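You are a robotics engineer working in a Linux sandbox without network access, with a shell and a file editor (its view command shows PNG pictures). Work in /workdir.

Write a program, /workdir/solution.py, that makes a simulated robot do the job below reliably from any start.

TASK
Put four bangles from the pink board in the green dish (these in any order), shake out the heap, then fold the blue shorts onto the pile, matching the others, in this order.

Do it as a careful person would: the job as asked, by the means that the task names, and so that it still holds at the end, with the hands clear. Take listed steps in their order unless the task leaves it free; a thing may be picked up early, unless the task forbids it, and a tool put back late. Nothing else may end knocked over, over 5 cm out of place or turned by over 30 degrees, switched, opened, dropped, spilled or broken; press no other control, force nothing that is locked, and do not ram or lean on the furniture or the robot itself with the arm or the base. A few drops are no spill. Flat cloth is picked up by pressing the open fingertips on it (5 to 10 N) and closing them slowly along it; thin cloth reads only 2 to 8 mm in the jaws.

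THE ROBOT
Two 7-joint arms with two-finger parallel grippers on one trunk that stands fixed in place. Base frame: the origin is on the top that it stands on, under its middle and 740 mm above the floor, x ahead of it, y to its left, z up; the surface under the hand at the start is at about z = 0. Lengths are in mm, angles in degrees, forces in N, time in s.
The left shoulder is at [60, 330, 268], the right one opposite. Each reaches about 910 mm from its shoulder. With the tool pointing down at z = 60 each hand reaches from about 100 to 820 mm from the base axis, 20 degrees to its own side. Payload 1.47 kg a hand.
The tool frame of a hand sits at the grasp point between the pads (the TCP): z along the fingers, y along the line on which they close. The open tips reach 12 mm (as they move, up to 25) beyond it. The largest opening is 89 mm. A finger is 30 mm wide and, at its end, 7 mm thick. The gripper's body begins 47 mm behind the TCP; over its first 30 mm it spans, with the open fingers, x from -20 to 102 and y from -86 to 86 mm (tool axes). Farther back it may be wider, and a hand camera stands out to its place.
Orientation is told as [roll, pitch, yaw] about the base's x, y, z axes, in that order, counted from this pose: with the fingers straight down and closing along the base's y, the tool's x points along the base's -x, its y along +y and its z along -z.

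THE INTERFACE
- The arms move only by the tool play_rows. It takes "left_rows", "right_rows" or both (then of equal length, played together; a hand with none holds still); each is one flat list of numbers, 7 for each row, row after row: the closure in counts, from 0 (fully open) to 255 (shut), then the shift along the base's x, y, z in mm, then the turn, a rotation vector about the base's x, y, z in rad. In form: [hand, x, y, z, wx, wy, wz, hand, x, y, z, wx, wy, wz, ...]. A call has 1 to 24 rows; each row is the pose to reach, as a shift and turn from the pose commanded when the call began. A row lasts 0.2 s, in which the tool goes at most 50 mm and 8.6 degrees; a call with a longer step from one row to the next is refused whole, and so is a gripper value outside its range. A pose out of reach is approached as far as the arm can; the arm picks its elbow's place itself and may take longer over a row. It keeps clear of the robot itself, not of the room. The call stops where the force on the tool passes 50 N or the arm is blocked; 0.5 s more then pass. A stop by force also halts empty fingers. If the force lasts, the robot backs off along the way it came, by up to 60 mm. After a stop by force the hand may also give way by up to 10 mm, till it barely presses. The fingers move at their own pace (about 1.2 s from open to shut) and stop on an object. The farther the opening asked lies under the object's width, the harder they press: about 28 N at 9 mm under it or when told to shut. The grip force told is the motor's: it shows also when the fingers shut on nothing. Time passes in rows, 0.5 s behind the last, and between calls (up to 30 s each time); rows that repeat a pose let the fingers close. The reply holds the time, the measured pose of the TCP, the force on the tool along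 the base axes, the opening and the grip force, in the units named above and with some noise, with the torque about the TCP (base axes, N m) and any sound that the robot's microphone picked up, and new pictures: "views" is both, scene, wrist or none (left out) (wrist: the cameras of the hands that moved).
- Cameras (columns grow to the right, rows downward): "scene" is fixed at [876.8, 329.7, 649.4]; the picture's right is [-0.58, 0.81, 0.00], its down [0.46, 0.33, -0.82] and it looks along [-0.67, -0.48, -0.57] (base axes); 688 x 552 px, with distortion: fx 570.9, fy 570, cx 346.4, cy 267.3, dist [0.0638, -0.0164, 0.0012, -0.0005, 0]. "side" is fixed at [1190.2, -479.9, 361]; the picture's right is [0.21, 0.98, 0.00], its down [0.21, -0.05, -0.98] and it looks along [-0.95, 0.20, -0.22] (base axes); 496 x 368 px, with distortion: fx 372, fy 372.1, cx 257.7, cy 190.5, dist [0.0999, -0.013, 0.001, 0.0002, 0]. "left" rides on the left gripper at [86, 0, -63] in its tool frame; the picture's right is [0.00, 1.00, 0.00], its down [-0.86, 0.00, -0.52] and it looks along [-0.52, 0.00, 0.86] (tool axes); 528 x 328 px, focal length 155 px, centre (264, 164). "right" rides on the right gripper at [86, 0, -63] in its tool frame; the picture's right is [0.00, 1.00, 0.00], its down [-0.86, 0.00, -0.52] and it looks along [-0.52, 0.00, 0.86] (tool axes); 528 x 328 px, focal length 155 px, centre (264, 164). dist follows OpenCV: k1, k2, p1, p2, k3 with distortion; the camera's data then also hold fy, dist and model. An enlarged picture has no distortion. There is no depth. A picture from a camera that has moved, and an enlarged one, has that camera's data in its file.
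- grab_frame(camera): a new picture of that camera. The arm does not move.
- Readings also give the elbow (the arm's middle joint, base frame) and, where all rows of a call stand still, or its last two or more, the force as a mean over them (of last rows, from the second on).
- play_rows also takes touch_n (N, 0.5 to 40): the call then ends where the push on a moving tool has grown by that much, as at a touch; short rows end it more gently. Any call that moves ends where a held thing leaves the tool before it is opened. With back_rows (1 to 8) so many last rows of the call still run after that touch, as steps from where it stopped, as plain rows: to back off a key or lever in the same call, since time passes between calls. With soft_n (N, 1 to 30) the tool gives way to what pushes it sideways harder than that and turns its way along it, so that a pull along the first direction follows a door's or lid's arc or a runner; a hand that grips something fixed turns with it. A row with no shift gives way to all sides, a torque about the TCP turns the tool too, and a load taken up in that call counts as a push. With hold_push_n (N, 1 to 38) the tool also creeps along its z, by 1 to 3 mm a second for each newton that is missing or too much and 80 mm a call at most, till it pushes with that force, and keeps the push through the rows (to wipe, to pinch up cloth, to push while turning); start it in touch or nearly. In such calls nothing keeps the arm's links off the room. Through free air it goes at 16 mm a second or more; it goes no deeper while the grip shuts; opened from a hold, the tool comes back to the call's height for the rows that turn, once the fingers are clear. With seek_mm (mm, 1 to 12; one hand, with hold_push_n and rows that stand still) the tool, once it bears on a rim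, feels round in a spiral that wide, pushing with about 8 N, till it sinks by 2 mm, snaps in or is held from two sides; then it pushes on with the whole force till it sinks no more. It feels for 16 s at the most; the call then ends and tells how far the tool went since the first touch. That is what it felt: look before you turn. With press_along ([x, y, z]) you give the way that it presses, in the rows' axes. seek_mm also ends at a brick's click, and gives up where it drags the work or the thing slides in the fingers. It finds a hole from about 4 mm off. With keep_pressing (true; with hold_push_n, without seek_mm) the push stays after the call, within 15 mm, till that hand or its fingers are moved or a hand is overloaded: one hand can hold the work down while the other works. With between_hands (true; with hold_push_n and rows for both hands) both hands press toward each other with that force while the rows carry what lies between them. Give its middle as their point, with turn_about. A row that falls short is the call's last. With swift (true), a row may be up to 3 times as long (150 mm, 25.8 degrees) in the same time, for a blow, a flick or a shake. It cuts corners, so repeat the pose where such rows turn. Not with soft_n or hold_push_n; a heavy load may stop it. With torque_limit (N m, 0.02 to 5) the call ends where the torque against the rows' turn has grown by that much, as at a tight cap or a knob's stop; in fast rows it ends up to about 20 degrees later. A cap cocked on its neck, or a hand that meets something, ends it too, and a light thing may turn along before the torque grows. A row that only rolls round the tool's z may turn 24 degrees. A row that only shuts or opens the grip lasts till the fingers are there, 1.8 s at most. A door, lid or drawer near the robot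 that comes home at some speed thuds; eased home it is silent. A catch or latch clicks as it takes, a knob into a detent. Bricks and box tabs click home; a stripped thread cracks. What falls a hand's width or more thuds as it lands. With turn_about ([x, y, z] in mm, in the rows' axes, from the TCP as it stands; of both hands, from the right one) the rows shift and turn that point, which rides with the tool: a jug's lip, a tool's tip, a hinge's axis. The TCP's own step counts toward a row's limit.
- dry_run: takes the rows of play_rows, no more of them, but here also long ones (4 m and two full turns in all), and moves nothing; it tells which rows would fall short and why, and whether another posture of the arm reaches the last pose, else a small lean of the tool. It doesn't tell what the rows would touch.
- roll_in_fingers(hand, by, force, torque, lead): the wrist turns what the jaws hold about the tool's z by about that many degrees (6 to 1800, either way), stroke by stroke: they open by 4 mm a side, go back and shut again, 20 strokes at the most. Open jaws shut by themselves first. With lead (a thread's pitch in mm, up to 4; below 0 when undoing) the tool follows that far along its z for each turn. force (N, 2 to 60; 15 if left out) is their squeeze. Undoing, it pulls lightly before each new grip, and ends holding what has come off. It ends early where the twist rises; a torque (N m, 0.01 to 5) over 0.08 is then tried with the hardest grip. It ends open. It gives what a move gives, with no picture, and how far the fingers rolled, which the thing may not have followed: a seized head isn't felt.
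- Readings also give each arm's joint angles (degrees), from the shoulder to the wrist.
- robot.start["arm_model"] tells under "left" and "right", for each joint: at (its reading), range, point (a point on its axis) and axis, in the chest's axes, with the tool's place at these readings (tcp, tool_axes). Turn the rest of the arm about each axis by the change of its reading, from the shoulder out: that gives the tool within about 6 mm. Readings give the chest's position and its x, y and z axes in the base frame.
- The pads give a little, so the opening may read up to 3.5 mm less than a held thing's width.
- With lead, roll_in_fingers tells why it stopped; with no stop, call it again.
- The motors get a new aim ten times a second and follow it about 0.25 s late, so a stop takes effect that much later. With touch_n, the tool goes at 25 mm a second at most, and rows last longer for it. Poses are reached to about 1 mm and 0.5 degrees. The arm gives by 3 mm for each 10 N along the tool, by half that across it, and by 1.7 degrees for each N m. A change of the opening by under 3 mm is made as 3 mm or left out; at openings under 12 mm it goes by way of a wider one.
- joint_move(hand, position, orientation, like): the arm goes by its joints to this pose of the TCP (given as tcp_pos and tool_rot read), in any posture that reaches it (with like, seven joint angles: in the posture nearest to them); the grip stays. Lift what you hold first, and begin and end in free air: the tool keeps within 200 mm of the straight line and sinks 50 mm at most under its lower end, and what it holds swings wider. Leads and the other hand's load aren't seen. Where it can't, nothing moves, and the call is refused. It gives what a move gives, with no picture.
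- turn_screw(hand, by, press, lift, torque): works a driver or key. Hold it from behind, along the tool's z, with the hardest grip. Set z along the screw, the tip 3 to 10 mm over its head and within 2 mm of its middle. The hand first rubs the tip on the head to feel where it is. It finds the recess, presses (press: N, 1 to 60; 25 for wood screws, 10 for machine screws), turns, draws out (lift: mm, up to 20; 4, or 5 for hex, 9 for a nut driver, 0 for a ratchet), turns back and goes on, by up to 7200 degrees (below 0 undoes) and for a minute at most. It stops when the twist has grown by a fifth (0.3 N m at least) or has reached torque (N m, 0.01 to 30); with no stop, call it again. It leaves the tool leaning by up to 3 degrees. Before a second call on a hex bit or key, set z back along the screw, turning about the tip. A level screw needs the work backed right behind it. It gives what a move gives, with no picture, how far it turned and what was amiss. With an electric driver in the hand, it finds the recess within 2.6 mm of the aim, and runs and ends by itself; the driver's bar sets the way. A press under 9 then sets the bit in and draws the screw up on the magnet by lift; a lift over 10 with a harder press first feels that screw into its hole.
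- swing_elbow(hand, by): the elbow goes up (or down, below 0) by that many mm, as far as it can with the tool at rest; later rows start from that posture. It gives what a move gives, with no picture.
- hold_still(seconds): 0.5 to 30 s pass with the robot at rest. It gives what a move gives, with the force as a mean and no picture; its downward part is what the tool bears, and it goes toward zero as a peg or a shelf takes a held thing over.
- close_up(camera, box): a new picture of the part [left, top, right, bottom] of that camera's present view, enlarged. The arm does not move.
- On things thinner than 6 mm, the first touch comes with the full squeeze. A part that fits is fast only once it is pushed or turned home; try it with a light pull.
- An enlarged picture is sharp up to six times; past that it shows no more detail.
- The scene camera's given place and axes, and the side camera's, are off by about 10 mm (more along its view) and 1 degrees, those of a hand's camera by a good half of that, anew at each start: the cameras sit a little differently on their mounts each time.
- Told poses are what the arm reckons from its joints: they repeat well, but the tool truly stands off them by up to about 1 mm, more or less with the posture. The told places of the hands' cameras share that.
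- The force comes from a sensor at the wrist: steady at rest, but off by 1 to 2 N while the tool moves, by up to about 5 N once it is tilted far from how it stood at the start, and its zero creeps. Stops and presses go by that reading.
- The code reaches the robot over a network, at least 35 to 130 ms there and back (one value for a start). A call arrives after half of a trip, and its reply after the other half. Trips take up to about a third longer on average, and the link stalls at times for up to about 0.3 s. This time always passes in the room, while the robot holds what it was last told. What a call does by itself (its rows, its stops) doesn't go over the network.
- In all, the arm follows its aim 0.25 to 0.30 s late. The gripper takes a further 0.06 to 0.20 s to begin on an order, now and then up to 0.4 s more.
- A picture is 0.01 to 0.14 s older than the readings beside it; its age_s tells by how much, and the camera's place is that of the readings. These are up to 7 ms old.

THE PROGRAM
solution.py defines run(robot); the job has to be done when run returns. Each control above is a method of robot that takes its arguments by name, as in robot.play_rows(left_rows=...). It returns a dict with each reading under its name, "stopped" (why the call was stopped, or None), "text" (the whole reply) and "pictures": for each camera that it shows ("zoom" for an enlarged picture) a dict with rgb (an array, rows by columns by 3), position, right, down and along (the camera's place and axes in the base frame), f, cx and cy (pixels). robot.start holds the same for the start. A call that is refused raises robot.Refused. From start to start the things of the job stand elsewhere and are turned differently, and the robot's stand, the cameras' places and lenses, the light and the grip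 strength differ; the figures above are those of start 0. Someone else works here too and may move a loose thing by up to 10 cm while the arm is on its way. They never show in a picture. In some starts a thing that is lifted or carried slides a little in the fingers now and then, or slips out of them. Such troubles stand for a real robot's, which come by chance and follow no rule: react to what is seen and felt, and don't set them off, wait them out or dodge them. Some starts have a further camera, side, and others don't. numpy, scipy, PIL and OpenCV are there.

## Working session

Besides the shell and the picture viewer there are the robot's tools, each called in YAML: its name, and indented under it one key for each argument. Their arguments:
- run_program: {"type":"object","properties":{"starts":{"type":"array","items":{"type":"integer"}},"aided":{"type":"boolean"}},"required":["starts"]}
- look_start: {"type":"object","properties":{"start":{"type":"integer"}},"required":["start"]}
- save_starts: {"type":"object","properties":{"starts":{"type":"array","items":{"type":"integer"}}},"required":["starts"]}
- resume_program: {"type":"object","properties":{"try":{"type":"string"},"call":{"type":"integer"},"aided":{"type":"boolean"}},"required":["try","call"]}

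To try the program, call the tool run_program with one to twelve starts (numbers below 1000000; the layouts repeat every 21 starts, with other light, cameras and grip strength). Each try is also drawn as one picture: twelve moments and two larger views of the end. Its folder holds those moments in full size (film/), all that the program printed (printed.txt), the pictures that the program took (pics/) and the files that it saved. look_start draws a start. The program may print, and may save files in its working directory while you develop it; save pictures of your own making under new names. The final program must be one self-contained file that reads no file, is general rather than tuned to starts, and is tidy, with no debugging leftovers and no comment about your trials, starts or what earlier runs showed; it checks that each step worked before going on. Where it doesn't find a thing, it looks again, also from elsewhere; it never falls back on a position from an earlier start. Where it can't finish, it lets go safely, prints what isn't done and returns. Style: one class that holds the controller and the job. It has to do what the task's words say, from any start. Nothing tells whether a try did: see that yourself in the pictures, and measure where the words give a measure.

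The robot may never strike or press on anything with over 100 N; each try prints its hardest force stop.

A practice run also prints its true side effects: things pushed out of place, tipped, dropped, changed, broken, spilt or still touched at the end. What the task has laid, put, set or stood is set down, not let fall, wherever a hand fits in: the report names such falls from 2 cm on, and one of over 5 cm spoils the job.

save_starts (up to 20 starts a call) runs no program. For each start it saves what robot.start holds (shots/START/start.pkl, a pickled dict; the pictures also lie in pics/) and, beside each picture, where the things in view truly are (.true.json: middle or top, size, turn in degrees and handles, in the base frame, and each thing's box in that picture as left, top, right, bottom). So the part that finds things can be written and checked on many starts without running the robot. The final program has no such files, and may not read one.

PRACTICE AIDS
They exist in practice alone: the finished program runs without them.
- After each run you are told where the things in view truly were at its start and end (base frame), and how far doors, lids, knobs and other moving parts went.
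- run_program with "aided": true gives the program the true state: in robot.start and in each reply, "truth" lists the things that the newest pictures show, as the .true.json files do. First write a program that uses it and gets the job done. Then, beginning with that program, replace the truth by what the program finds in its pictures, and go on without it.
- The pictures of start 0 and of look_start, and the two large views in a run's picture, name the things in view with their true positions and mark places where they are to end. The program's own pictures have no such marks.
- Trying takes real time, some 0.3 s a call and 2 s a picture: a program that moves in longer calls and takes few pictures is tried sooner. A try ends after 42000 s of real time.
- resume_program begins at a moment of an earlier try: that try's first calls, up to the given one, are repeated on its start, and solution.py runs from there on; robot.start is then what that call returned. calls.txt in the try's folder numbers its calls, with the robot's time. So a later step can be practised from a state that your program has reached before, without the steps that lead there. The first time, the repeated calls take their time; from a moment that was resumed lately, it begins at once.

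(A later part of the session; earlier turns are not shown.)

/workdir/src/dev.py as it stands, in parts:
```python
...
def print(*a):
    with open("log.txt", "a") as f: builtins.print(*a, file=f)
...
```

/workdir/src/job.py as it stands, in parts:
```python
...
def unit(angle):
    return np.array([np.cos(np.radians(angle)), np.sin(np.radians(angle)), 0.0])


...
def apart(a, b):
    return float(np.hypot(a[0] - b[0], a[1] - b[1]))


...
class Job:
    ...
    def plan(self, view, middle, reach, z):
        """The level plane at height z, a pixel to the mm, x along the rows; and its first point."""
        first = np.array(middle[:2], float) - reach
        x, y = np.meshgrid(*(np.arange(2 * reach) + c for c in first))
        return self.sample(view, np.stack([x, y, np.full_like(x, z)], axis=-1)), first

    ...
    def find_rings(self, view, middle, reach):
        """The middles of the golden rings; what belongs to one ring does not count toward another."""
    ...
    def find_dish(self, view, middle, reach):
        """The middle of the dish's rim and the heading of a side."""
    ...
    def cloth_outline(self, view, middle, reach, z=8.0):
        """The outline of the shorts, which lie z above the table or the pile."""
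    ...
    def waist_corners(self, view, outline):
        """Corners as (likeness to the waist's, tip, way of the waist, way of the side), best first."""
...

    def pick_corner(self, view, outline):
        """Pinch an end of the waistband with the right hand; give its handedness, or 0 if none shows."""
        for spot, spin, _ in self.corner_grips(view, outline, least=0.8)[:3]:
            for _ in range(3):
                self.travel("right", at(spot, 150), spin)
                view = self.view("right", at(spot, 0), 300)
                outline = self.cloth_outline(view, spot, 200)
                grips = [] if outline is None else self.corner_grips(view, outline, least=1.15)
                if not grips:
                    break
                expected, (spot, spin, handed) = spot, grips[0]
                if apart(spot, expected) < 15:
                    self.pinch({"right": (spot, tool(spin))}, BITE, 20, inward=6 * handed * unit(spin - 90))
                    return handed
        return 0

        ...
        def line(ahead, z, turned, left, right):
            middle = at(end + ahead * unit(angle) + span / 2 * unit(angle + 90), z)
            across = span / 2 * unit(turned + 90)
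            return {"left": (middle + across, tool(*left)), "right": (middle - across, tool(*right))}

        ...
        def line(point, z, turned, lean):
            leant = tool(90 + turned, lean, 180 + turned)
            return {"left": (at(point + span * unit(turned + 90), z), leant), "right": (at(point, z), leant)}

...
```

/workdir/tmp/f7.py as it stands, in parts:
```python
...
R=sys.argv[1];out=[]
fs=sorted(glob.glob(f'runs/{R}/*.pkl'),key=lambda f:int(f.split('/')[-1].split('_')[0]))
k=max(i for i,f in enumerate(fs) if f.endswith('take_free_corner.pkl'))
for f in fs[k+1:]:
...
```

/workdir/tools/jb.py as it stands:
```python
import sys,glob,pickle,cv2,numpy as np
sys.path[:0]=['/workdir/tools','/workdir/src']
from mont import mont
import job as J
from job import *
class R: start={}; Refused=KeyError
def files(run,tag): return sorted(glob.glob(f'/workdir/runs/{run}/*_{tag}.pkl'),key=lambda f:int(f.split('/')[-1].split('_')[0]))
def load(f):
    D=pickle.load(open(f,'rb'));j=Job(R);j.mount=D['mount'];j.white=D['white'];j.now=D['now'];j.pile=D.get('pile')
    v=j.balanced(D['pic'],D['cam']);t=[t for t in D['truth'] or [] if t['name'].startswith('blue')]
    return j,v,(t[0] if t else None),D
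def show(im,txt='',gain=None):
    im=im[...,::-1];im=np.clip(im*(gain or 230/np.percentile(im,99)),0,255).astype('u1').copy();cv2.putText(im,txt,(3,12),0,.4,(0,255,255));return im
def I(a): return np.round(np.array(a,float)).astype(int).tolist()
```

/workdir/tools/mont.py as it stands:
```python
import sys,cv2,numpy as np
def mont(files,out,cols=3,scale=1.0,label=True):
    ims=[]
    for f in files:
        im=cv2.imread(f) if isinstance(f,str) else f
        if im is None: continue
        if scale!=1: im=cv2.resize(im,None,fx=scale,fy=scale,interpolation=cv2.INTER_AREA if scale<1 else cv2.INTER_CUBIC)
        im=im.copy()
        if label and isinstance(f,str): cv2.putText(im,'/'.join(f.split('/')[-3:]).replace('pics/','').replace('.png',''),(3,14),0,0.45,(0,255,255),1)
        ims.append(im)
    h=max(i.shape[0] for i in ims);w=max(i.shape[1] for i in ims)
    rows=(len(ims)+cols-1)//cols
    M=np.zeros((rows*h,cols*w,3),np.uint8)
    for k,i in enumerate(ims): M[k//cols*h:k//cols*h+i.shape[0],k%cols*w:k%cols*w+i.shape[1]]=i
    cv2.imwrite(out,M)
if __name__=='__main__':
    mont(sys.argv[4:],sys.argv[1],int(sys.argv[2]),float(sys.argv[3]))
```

View /workdir/tmp/a.png

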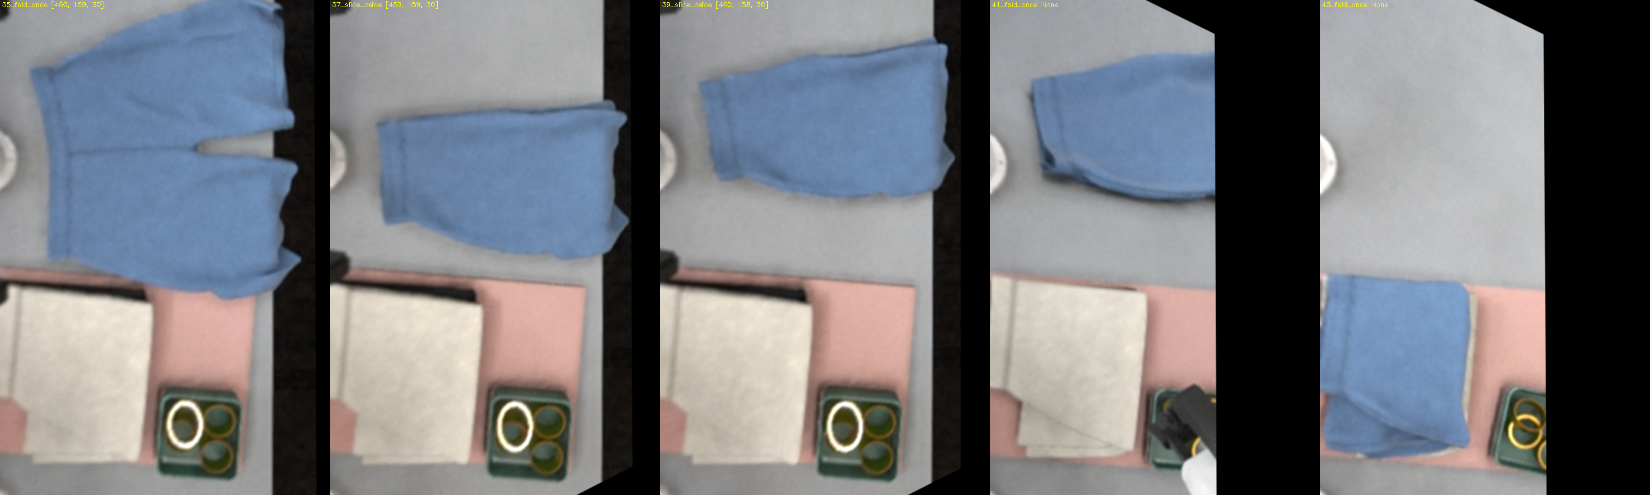

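```bash
cd /workdir; sed -n '/take_free_corner/,$p' runs/062_start47/log.txt | grep -v "joint_move\|opening\|^pick_corner\|^fold_once" | sed 's/| l p\[33[01], 3[23][09], 3[78][09][^|]*//; s/q\[[^]]*\]//g' | cut -c1-130 | awk '/with the shorts/{p++} p==0 || /STOP|with the|folded|W2|put_down|slide/' | head -70; grep -B3 -A3 STOP runs/062_start47/log.txt | cut -c1-220; cat > tmp/f8.py <<'E'
import sys;sys.path[:0]=['/workdir/tools']
from jb import *
# all enlarged views of the right camera after the bangles
R=sys.argv[1];out=[]
fs=sorted(glob.glob(f'runs/{R}/*.pkl'),key=lambda f:int(f.split('/')[-1].split('_')[0]))
k=min(i for i,f in enumerate(fs) if f.endswith('take_free_corner.pkl'));last=-99
for f in fs[k+1:]:
    n=f.split('/')[-1][:-4]
    j,v,t,D=load(f)
    if D['cam']=='right' and v['focal']>170 and 'pick_corner' not in n:
        o=j.cloth_outline(v,(300,-350),560)
        if o is None: continue
        m=(o.min(0)+o.max(0))/2
        if np.abs(np.r_[m[:2],np.ptp(o,axis=0)[:2]]-last).max()<6: continue
        last=np.r_[m[:2],np.ptp(o,axis=0)[:2]]
        im,first=j.plan(v,m,320,12);im=show(im)
        im=cv2.resize(im,(230,230),interpolation=cv2.INTER_AREA);cv2.putText(im,'%s t%d %s'%(n[:3],D['now']['time'],I(m[:2])),(3,12),0,.4,(0,0,255));out.append(im)
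mont(out[:42],'tmp/a.png',7)
E
python tmp/f8.py 062_start47
```

```text
take_free_corner #139 t=219 | l p[391, -345, 316] f[3, 2, 1] g4.0/6  | r p[420, -418, 630] f[0, 0, -3] g7.5/17 
stretch_and_shake #144 t=228 | l p[419, -282, 529] f[2, -4, -1] g4.0/7  | r p[420, -601, 530] f[0, 4, -1] g6.8/14 
lay_open #150 t=243 | l p[350, 130, 280] f[0, 0, 0] g88.8/0  | r p[237, -509, 192] f[0, 0, 0] g50.0/0 
  open ([175, -338, 0], -2, [[178, 199], [273, 289]])
  gap 48 [575, -349, 0]
close_gap #161 t=259 | l p[350, 130, 280] f[0, 0, 0] g88.8/0  | r p[571, -349, 65] f[0, 0, 0] g35.5/0 
  shut #168 t=275 | l p[230, -327, 28] f[1, 0, 7] g6.5/21 
  shut #174 t=289 | r p[576, -349, 28] f[-2, -1, 8] g8.0/21 
halve #180 t=308 | l p[351, 130, 279] f[0, 0, 0] g88.8/0  | r p[578, -451, 263] f[0, -1, 0] g29.5/0 
  halved ([464, -411, 0], [-3, 246, 260])
slide #191 t=325 | l p[351, 130, 279] f[0, 0, 0] g88.8/0  | r p[415, -501, 121] f[0, 0, 0] g88.8/0 
  halved ([445, -515, 0], [-8, 254, 270])
slide_aside #194 t=328 | l p[351, 130, 279] f[0, 0, 0] g88.8/0  | r p[323, -370, 380] f[0, 0, 0] g88.8/0 
  shut #206 t=352 | l p[447, -310, 36] f[1, -1, 7] g11.2/21  | r p[406, -485, 35] f[0, 0, 8] g14.8/24 
fold_onto_pile #213 t=373 | l p[329, 330, 380] f[0, 0, 0] g88.8/0  | r p[406, -23, 211] f[-1, 0, 0] g36.0/0 
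  folded [-1, -6, -4, -28] pile [383, -63, 38] 1.8
with the shorts: the fold does not match the pile
put_down #222 t=382 | r p[190, 74, 380] f[0, -1, 0] g50.0/0 
  STOP stopped in row 20 (right hand): the arm was blocked; the commanded pose is now the measured one
put_down #253 t=436 | r p[54, -639, 141] f[0, -1, 0] g2.8/28 
with the shorts: stopped in row 20 (right hand): the arm was blocked; the commanded pose is now the measured one
  STOP stopped in row 21 (right hand): the arm was blocked (forearm on something outside); the commanded pose is now the measur
put_down #258 t=452 | r p[8, -667, 73] f[0, 0, 0] g2.8/28 
with the shorts: stopped in row 21 (right hand): the arm was blocked (forearm on something outside); the commanded pose is now the
put_down #262 t=456 | r p[9, -667, 200] f[0, -1, 0] g49.5/0 
put_down #289 t=500 | r p[-10, -679, 200] f[0, -1, 0] g50.0/0 
put_down #316 t=547 | r p[-10, -680, 201] f[-1, 0, 0] g50.5/0 
put_down #343 t=589 | r p[-10, -680, 200] f[-1, 0, 0] g50.0/0 
put_down #370 t=632 | r p[-10, -680, 200] f[0, -1, 0] g50.5/0 
put_down #397 t=674 | r p[-10, -680, 200] f[-1, -1, 0] g50.5/0 
put_down #424 t=720 | r p[-10, -679, 200] f[-1, -1, 0] g49.5/0 
put_down #455 t=770 | r p[-10, -679, 201] f[-1, 0, 0] g50.0/0 
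put_down #500 t=871 | r p[-9, -679, 199] f[-1, -1, 0] g50.5/0 
put_down #527 t=918 | r p[-10, -680, 200] f[-1, 0, 0] g50.0/0 
put_down #572 t=1024 | r p[-10, -680, 200] f[-1, -1, 0] g50.0/0 
put_down #617 t=1126 | r p[-10, -679, 200] f[-2, -1, 0] g50.0/0 
put_down #647 t=1178 | r p[-10, -680, 200] f[-2, -1, 0] g50.5/0 
put_down #689 t=1272 | r p[-10, -680, 200] f[-2, 0, 0] g49.5/0 
put_down #716 t=1313 | r p[-10, -679, 201] f[-2, -1, 0] g50.0/0 
put_down #743 t=1358 | r p[-10, -680, 201] f[-2, -1, 0] g49.5/0 
put_down #773 t=1411 | r p[-10, -679, 200] f[-2, -1, 0] g49.5/0 
put_down #800 t=1453 | r p[-10, -679, 200] f[-2, 0, 0] g50.5/0 
put_down #839 t=1511 | r p[-10, -680, 200] f[-2, -1, 0] g49.5/0 
put_down #866 t=1558 | r p[-10, -680, 201] f[-2, -1, 0] g49.5/0 
  W2 [361, -360, 307] true None
slide #955 t=1743 | l p[350, 129, 279] f[0, 0, 0] g88.8/0  | r p[414, -500, 119] f[-1, 0, 0] g88.8/0 
slide_aside #958 t=1746 | l p[350, 129, 279] f[0, 0, 0] g88.8/0  | r p[323, -370, 379] f[-1, 0, 0] g88.8/0 
  folded [1, -13, 5, -18] pile [383, -63, 38] 1.8
The bangles are in the dish and the shorts lie folded on the pile.
pick_anywhere #246 t=420 | l p[330, 329, 380] f[0, 0, 0] g50.0/0 q[28, -42, -16, 125, -11, 95, -106] | r p[239, 81, 78] f[0, -2, 8] g2.8/28 q[64, 10, 3, 133, -1, 37, 30]
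lift #248 t=425 | l p[330, 329, 380] f[0, 0, 0] g50.0/0 q[28, -42, -16, 125, -11, 95, -106] | r p[228, 67, 663] f[0, -1, -3] g2.8/28 q[62, 5, 6, 40, -1, 111, 31]
  opening #248 t=425 | l p[330, 329, 380] f[0, 0, 0] g50.0/0 q[28, -42, -16, 125, -11, 95, -106]
  STOP stopped in row 20 (right hand): the arm was blocked; the commanded pose is now the measured one
put_down #253 t=436 | l p[330, 329, 380] f[0, 0, 0] g50.0/0 q[28, -42, -16, 125, -11, 95, -106] | r p[54, -639, 141] f[0, -1, 0] g2.8/28 q[-9, -95, -67, 150, -70, 101, 37]
fold_once #253 t=436 | l p[330, 329, 380] f[0, 0, 0] g50.0/0 q[28, -42, -16, 125, -11, 95, -106] | r p[54, -639, 141] f[0, -1, 0] g2.8/28 q[-9, -95, -67, 150, -70, 101, 37]
with the shorts: stopped in row 20 (right hand): the arm was blocked; the commanded pose is now the measured one
  opening #253 t=436 | l p[330, 329, 380] f[0, 0, 0] g50.0/0 q[28, -42, -16, 125, -11, 95, -106]
  STOP stopped in row 21 (right hand): the arm was blocked (forearm on something outside); the commanded pose is now the measur
put_down #258 t=452 | l p[330, 329, 380] f[0, 0, 0] g50.0/0 q[28, -42, -16, 125, -11, 95, -106] | r p[8, -667, 73] f[0, 0, 0] g2.8/28 q[-14, -80, -82, 147, -76, 85, 31]
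with the shorts: stopped in row 21 (right hand): the arm was blocked (forearm on something outside); the commanded pose is now the measured one
  opening #258 t=452 | l p[330, 329, 380] f[0, 0, 0] g50.0/0 q[28, -42, -16, 125, -11, 95, -106]
```

View /workdir/tmp/a.png

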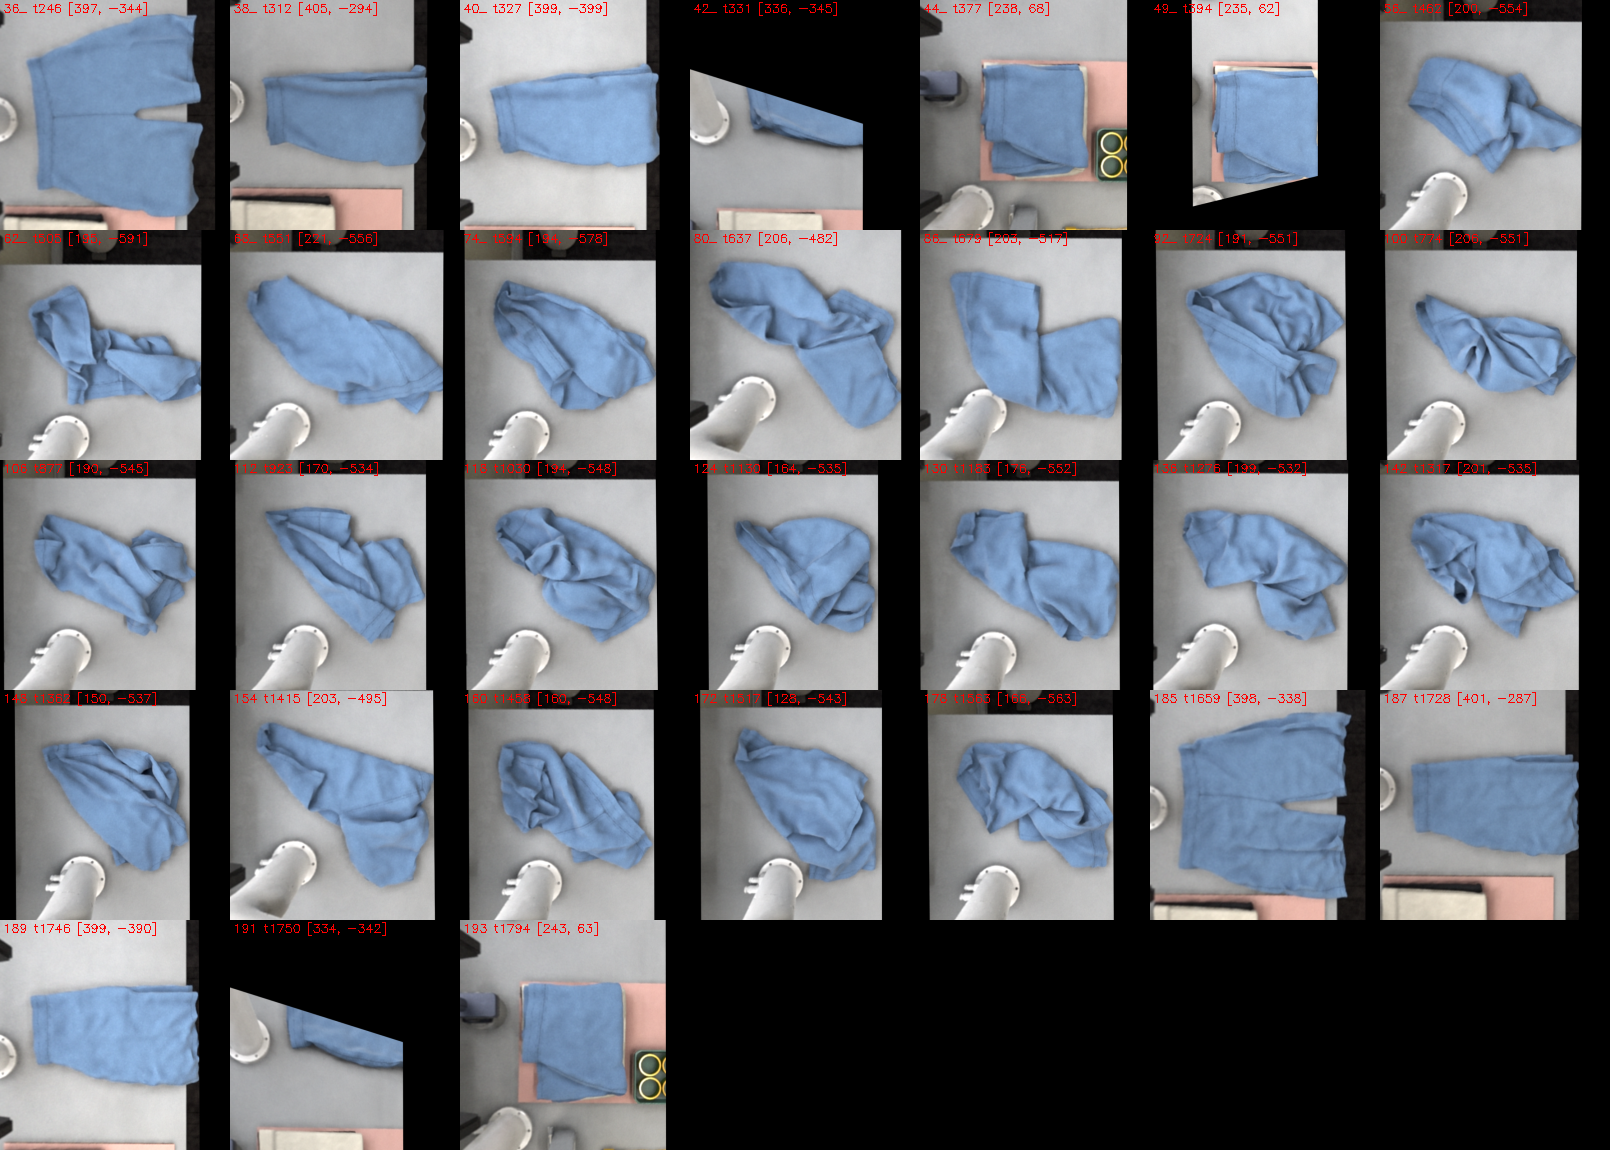

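```bash
cd /workdir; cat > tmp/f9.py <<'E'
import sys;sys.path[:0]=['/workdir/tools']
from jb import *
import re
out=[]
for d in sorted(sum((glob.glob(f'runs/{r}_start*') for r in sys.argv[1:]),[])):
    R=d.split('/')[-1];L=open(d+'/log.txt').read()
    if 'halved (' not in L: continue
    seg=L[L.index('  open ('):L.index('\nhalve #')]
    g=re.findall(r'shut #\d+ t=\d+ \| ([lr]) .*? g([\d.]+)/',seg);gl=[x[1] for x in g if x[0]=='l'];gr=[x[1] for x in g if x[0]=='r']
    op=re.search(r'open \((.*)\)',seg).group(1);gap=re.search(r'gap (\d+)',seg).group(1)
    hv=re.findall(r'halved \(\[.*?\], (\[.*?\])',L)[:2];fo=re.search(r'folded (\[.*?\])',L)
    print(R[:3],R[9:],op,'gap',gap,gl,gr,*hv,fo and sum(eval(fo.group(1))[2:]))
    fs=[f for f in files(R,'slide_aside')]
    j,v,t,D=load(fs[1]);im,_=j.plan(v,(420,-290),270,15);im=show(im[90:450],R[:3]+R[8:]+' '+gr[-1]+' '+hv[0]);out.append(cv2.resize(im,None,fx=.6,fy=.6,interpolation=cv2.INTER_AREA))
mont(out,'tmp/a.png',5)
E
python tmp/f9.py 052 062 061 060
```

```text
052 21 [164, -332, 0], 7, [[195, 191], [288, 228]] gap 38 ['6.9', '6.4', '6.4', '6.0', '6.0', '5.3'] ['6.9'] [-7, 274, 292] [-5, 276, 295] -3
052 22 [165, -336, 0], 6, [[189, 191], [291, 230]] gap 53 ['10.4'] ['7.2'] [-6, 272, 288] [-6, 269, 290] -9
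052 25 [170, -332, 0], 6, [[194, 188], [289, 211]] gap 41 ['5.5'] ['7.9'] [-5, 261, 284] [-3, 261, 281] -12
052 27 [165, -329, 0], 7, [[193, 192], [289, 223]] gap 43 ['9.6'] ['6.1', '4.9'] [-7, 268, 287] [-5, 262, 274] -3
052 31 [168, -340, 0], 6, [[188, 193], [291, 216]] gap 51 ['6.3'] ['8.1'] [-6, 266, 282] [-7, 270, 288] -14
052 32 [178, -331, 0], -1, [[182, 187], [224, 271]] gap 55 ['7.6'] ['5.5'] [-4, 268, 289] [-8, 267, 284] -14
052 33 [174, -332, 0], 3, [[190, 176], [288, 231]] gap 51 ['7.2'] ['8.3'] [-4, 266, 291] [-5, 271, 292] -4
052 34 [160, -332, 0], 7, [[191, 193], [289, 220]] gap 38 ['8.4'] ['4.8'] [-6, 262, 284] [-3, 265, 281] -11
052 36 [172, -327, 0], 4, [[195, 181], [285, 257]] gap 37 ['6.3', '6.6', '5.6'] ['4.9'] [-4, 266, 291] [-3, 271, 291] -8
052 37 [160, -339, 0], 8, [[190, 191], [292, 222]] gap 50 ['7.5'] ['7.2'] [-4, 263, 276] [-1, 264, 282] -10
052 38 [176, -331, 0], -2, [[177, 184], [264, 286]] gap 35 ['7.7'] ['4.8'] [-3, 259, 272] [-9, 262, 276] 0
060 22 [166, -336, 0], 5, [[189, 193], [291, 266]] gap 53 ['6.8', '7.2', '6.0'] ['4.8'] [-5, 264, 278] [-5, 267, 281] -15
061 22 [168, -335, 0], 5, [[189, 195], [290, 266]] gap 49 ['7.2', '6.0'] ['4.8'] [-3, 252, 264] [-5, 258, 262] -20
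062 39 [182, -330, 0], -5, [[180, 187], [238, 282]] gap 45 ['8.4'] ['9.6'] [-3, 268, 283] [-6, 263, 275] -18
062 40 [165, -333, 0], 7, [[193, 201], [289, 225]] gap 45 ['7.2'] ['6.0', '4.8'] [-5, 257, 279] [-5, 268, 289] -15
062 44 [194, -333, 0], -6, [[182, 187], [217, 286]] gap 47 ['11.5'] ['13.2'] [-4, 277, 291] [-9, 269, 286] -13
062 45 [169, -333, 0], -3, [[173, 208], [264, 290]] gap 38 ['7.2', '6.9', '6.9', '6.9', '6.9', '6.9', '6.9'] ['4.8'] [-6, 270, 287] [-6, 272, 285] -15
062 47 [175, -338, 0], -2, [[178, 199], [273, 289]] gap 48 ['6.5'] ['8.0'] [-3, 246, 260] [-8, 254, 270] -32
062 48 [164, -340, 0], 7, [[190, 191], [289, 261]] gap 39 ['8.5'] ['4.8'] [-5, 267, 277] [-6, 268, 282] -13
062 49 [175, -335, 0], -3, [[173, 202], [217, 293]] gap 53 ['9.9'] ['6.9'] [-3, 253, 268] [-9, 262, 276] -12
062 50 [167, -314, 0], 7, [[204, 177], [288, 229]] gap 30 ['6.5', '6.5', '6.5', '6.5', '6.5', '6.5', '6.5'] ['5.1'] [-3, 259, 282] [-2, 267, 279] -15
062 51 [183, -341, 0], -3, [[175, 198], [272, 284]] gap 45 ['7.2'] ['7.6', '6.5', '4.7'] [-4, 266, 280] [-11, 261, 275] -14
062 53 [169, -322, 0], 5, [[197, 181], [289, 259]] gap 39 ['6.8', '6.8', '6.8', '6.8', '6.8', '6.8', '6.5'] ['6.8', '4.9'] [-4, 263, 279] [-4, 271, 284] -6
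062 55 [156, -329, 0], 9, [[196, 195], [288, 208]] gap 32 ['7.2'] ['8.0'] [-5, 256, 284] [-2, 269, 282] -17
062 56 [170, -324, 0], 5, [[193, 181], [288, 264]] gap 45 ['6.8', '6.8', '6.8', '6.8', '6.8', '6.8', '6.8'] ['7.6'] [-6, 269, 288] [-6, 274, 286] -8
```

View /workdir/tmp/a.png

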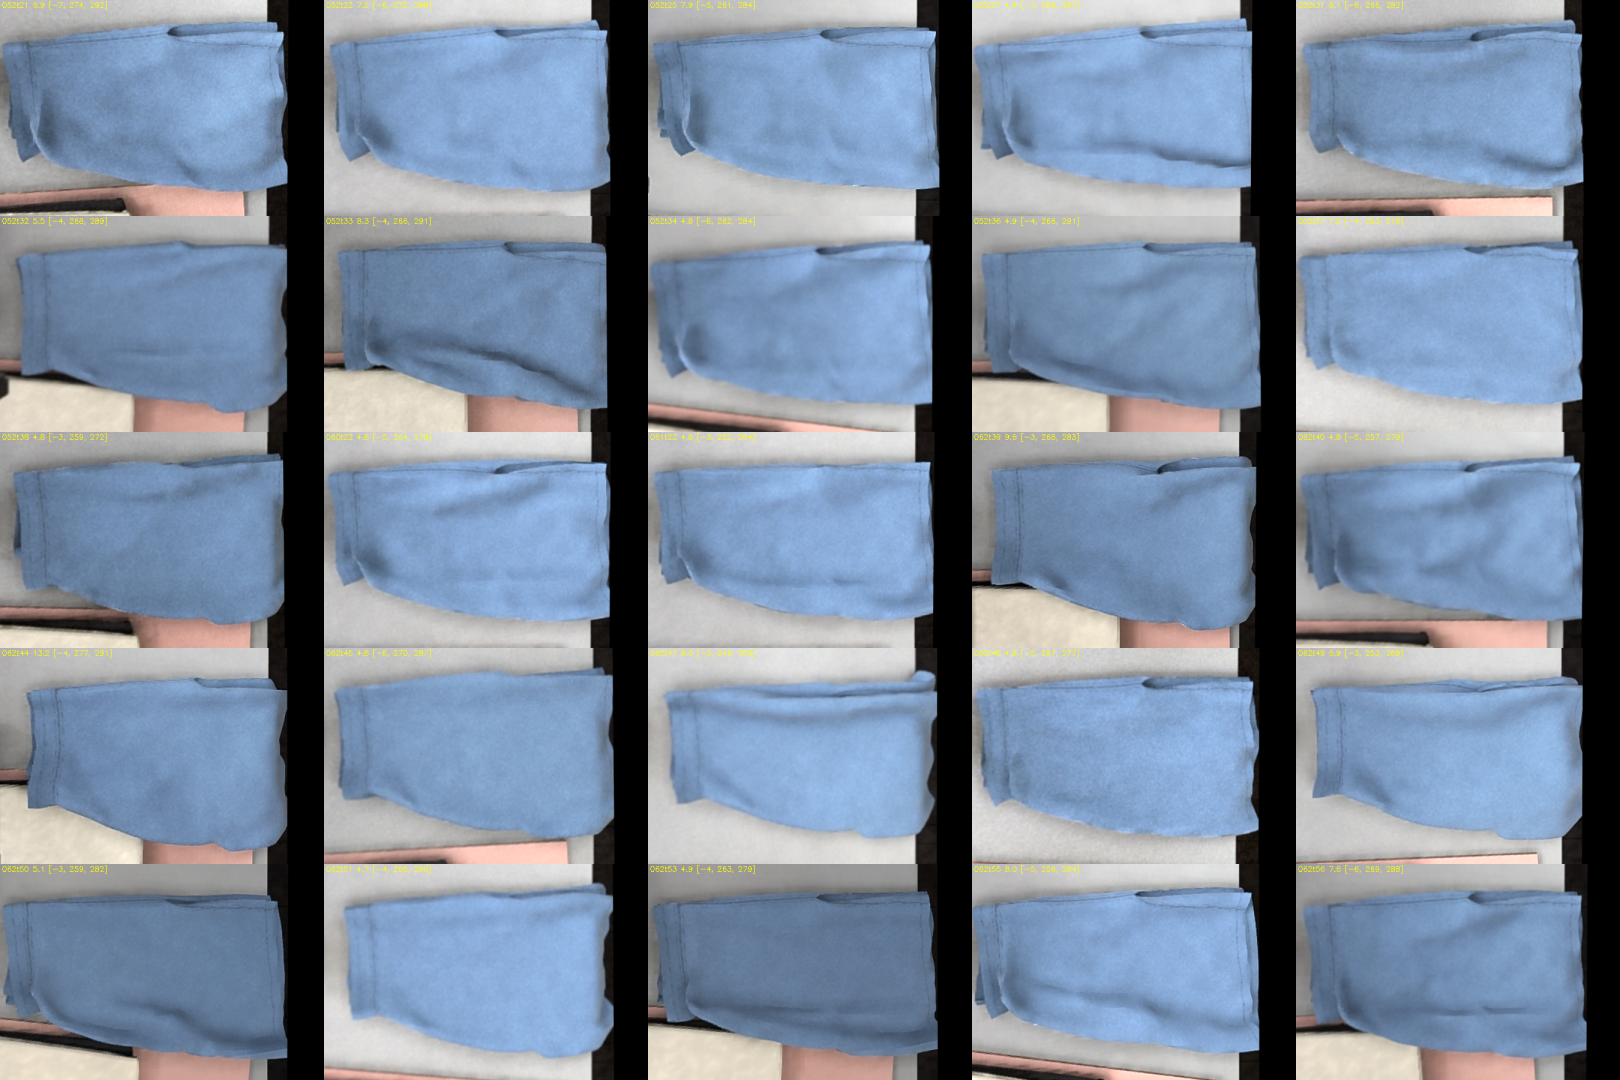

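```bash
cd /workdir; grep -A16 "does not match" runs/062_start47/log.txt | cut -c1-170; grep -n "^21[0-9]\|^ *21[0-9]" runs/062_start47/calls.txt | cut -c1-110 | head; python - <<'E'
import glob,re,numpy as np
D=[]
for f in glob.glob('runs/0[56]2_start*/log.txt'):
    for l in re.findall(r'stored (\[.*\])',open(f).read()):
        for p in eval(l): D.append(p)
D=np.array(D,float);r=np.hypot(*D.T);print(len(D),np.percentile(r,[0,1,5,50,95,99,100]))
E
python - <<'E'
import sys;sys.path[:0]=['/workdir/tools']
from jb import *
E=[]
for d in sorted(glob.glob('runs/0[56]2_start*')):
    R=d.split('/')[-1];f=files(R,'store_bangles')[-1];j,v,t,D=load(f);dish=j.find_dish(v,v['origin'],220)
    if not dish: print(R,'none');continue
    e=[min(apart(r,dish[0]+46*unit(dish[1]+a)) for a in(45,135,-45,-135)) for r in j.find_rings(v,dish[0],120)];print(R[:3]+R[9:],I(e),end='; ')
E
```

```text
with the shorts: the fold does not match the pile
  opening #218 t=377 | l p[330, 329, 380] f[0, 0, 0] g88.8/0 q[28, -42, -16, 125, -11, 95, -106]
  opening #220 t=380 | r p[190, 74, 380] f[0, -1, 0] g88.8/0 q[73, -13, 6, 107, -12, 83, 80]
put_down #222 t=382 | l p[330, 329, 380] f[0, 0, 0] g50.0/0 q[28, -42, -16, 125, -11, 95, -106] | r p[190, 74, 380] f[0, -1, 0] g50.0/0 q[73, -13, 6, 107, -12, 83, 80]
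  joint_move right [78, -95, -6, 103, -63, 158, 16] -> [-18, -46, 0, 126, 4, 86, -18] None
  joint_move right [-18, -46, 0, 127, 4, 86, -18] -> [81, -32, 0, 136, -14, 75, 85] None
  corners [(1.24, [132, 219], -85), (1.19, [110, -51], -6)]
pick_corner #231 t=394 | l p[330, 329, 380] f[0, 0, 0] g50.0/0 q[28, -42, -16, 125, -11, 95, -106] | r p[162, -19, 300] f[0, 0, 0] g88.8/0 q[81, -32, 0, 136, -14, 75, 85]
  corners [(1.24, [132, 219], -85), (1.19, [110, -51], -6)]
  joint_move right [81, -32, 0, 136, -14, 75, 85] -> [-73, -30, -7, 114, 11, 92, -78] None
  joint_move right [-66, -54, 22, 125, 28, 96, -46] -> [81, -33, 0, 136, -14, 75, 85] None
  corners [(1.19, [110, -51], -6), (1.17, [132, 219], -85)]
pick_corner #240 t=408 | l p[330, 329, 380] f[0, 0, 0] g50.0/0 q[28, -42, -16, 125, -11, 95, -106] | r p[162, -20, 301] f[0, 0, 0] g88.8/0 q[81, -33, 0, 136, -14, 75, 85]
  joint_move right [81, -33, 0, 136, -14, 75, 85] -> [65, -3, 1, 122, 0, 61, 30] None
  shut #246 t=420 | r p[239, 81, 78] f[0, -2, 8] g2.8/28 q[64, 10, 3, 133, -1, 37, 30]
pick_anywhere #246 t=420 | l p[330, 329, 380] f[0, 0, 0] g50.0/0 q[28, -42, -16, 125, -11, 95, -106] | r p[239, 81, 78] f[0, -2, 8] g2.8/28 q[64, 10, 3, 133, -1, 37, 30]
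lift #248 t=425 | l p[330, 329, 380] f[0, 0, 0] g50.0/0 q[28, -42, -16, 125, -11, 95, -106] | r p[228, 67, 663] f[0, -1, -3] g2.8/28 q[62, 5, 6, 40, -1, 111, 31]
210:210 365.0 s play_rows
211:211 367.4 s play_rows
212:212 370.9 s play_rows
213:213 373.2 s play_rows
214:214 375.4 s joint_move
215:215 377.1 s play_rows
216:216 377.2 s grab_frame
217:217 377.3 s close_up
218:218 377.6 s grab_frame
219:219 379.1 s play_rows
262 [35.0142828  42.52058325 43.8634244  46.69047012 48.91829923 50.62883416
 54.4885309 ]
05221 [2, 3, 3, 1]; 05222 [1, 2, 1, 1]; 05225 [2, 2, 2, 2]; 05227 [1, 2, 3, 2]; 05231 [3, 3, 0, 2]; 05232 [2, 3, 3, 1]; 05233 [0, 1, 1, 4]; 05234 [3, 2, 2, 1]; 05235 [3, 2, 1, 0]; 05236 [3, 3, 3, 1]; 05237 [1, 1, 2, 0]; 05238 [3, 3, 2, 1]; 06239 [3, 2, 3, 2]; 06240 [4, 3, 1, 1]; 06244 [1, 1, 1, 1]; 06245 [4, 3, 5, 3]; 06247 [2, 2, 2, 2]; 06248 [3, 2, 2, 3]; 06249 [1, 1, 4, 3]; 06250 [1, 3, 0, 1]; 06251 [0, 2, 1, 31]; 06253 [3, 1, 2, 9]; 06255 [3, 3, 2, 1]; 06256 [2, 4, 1, 1]; 
```

```bash
cd /workdir; cat > tmp/f10.py <<'E'
import sys;sys.path[:0]=['/workdir/tools']
from jb import *
R=sys.argv[1];out=[]
fs=sorted(glob.glob(f'runs/{R}/*.pkl'),key=lambda f:int(f.split('/')[-1].split('_')[0]))
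for f in fs:
    n=f.split('/')[-1][:-4]
    if n.split('_')[0] not in sys.argv[2:]: continue
    j,v,t,D=load(f);o=j.cloth_outline(v,(300,-350),560);m=(o.min(0)+o.max(0))/2
    im,first=j.plan(v,m,270,12);im=show(im[50:-50],n[:3]);first=first+[0,50]
    for s,tip,al,dn in j.waist_corners(v,o)[:3]:
        cv2.line(im,I(tip[:2]-first),I((tip+25*al)[:2]-first),(0,255,255),1);cv2.putText(im,'%.1f'%s,I((tip+25*al-14*dn)[:2]-first),0,.45,(0,0,255))
    out.append(cv2.resize(im,None,fx=.76,fy=.76,interpolation=cv2.INTER_AREA))
mont(out,'tmp/a.png',4)
E
python tmp/f10.py 062_start47 62 68 74 80 86 92 100 106 112 118 124 130 136 142 148 154 
```

```text
(no output)
```

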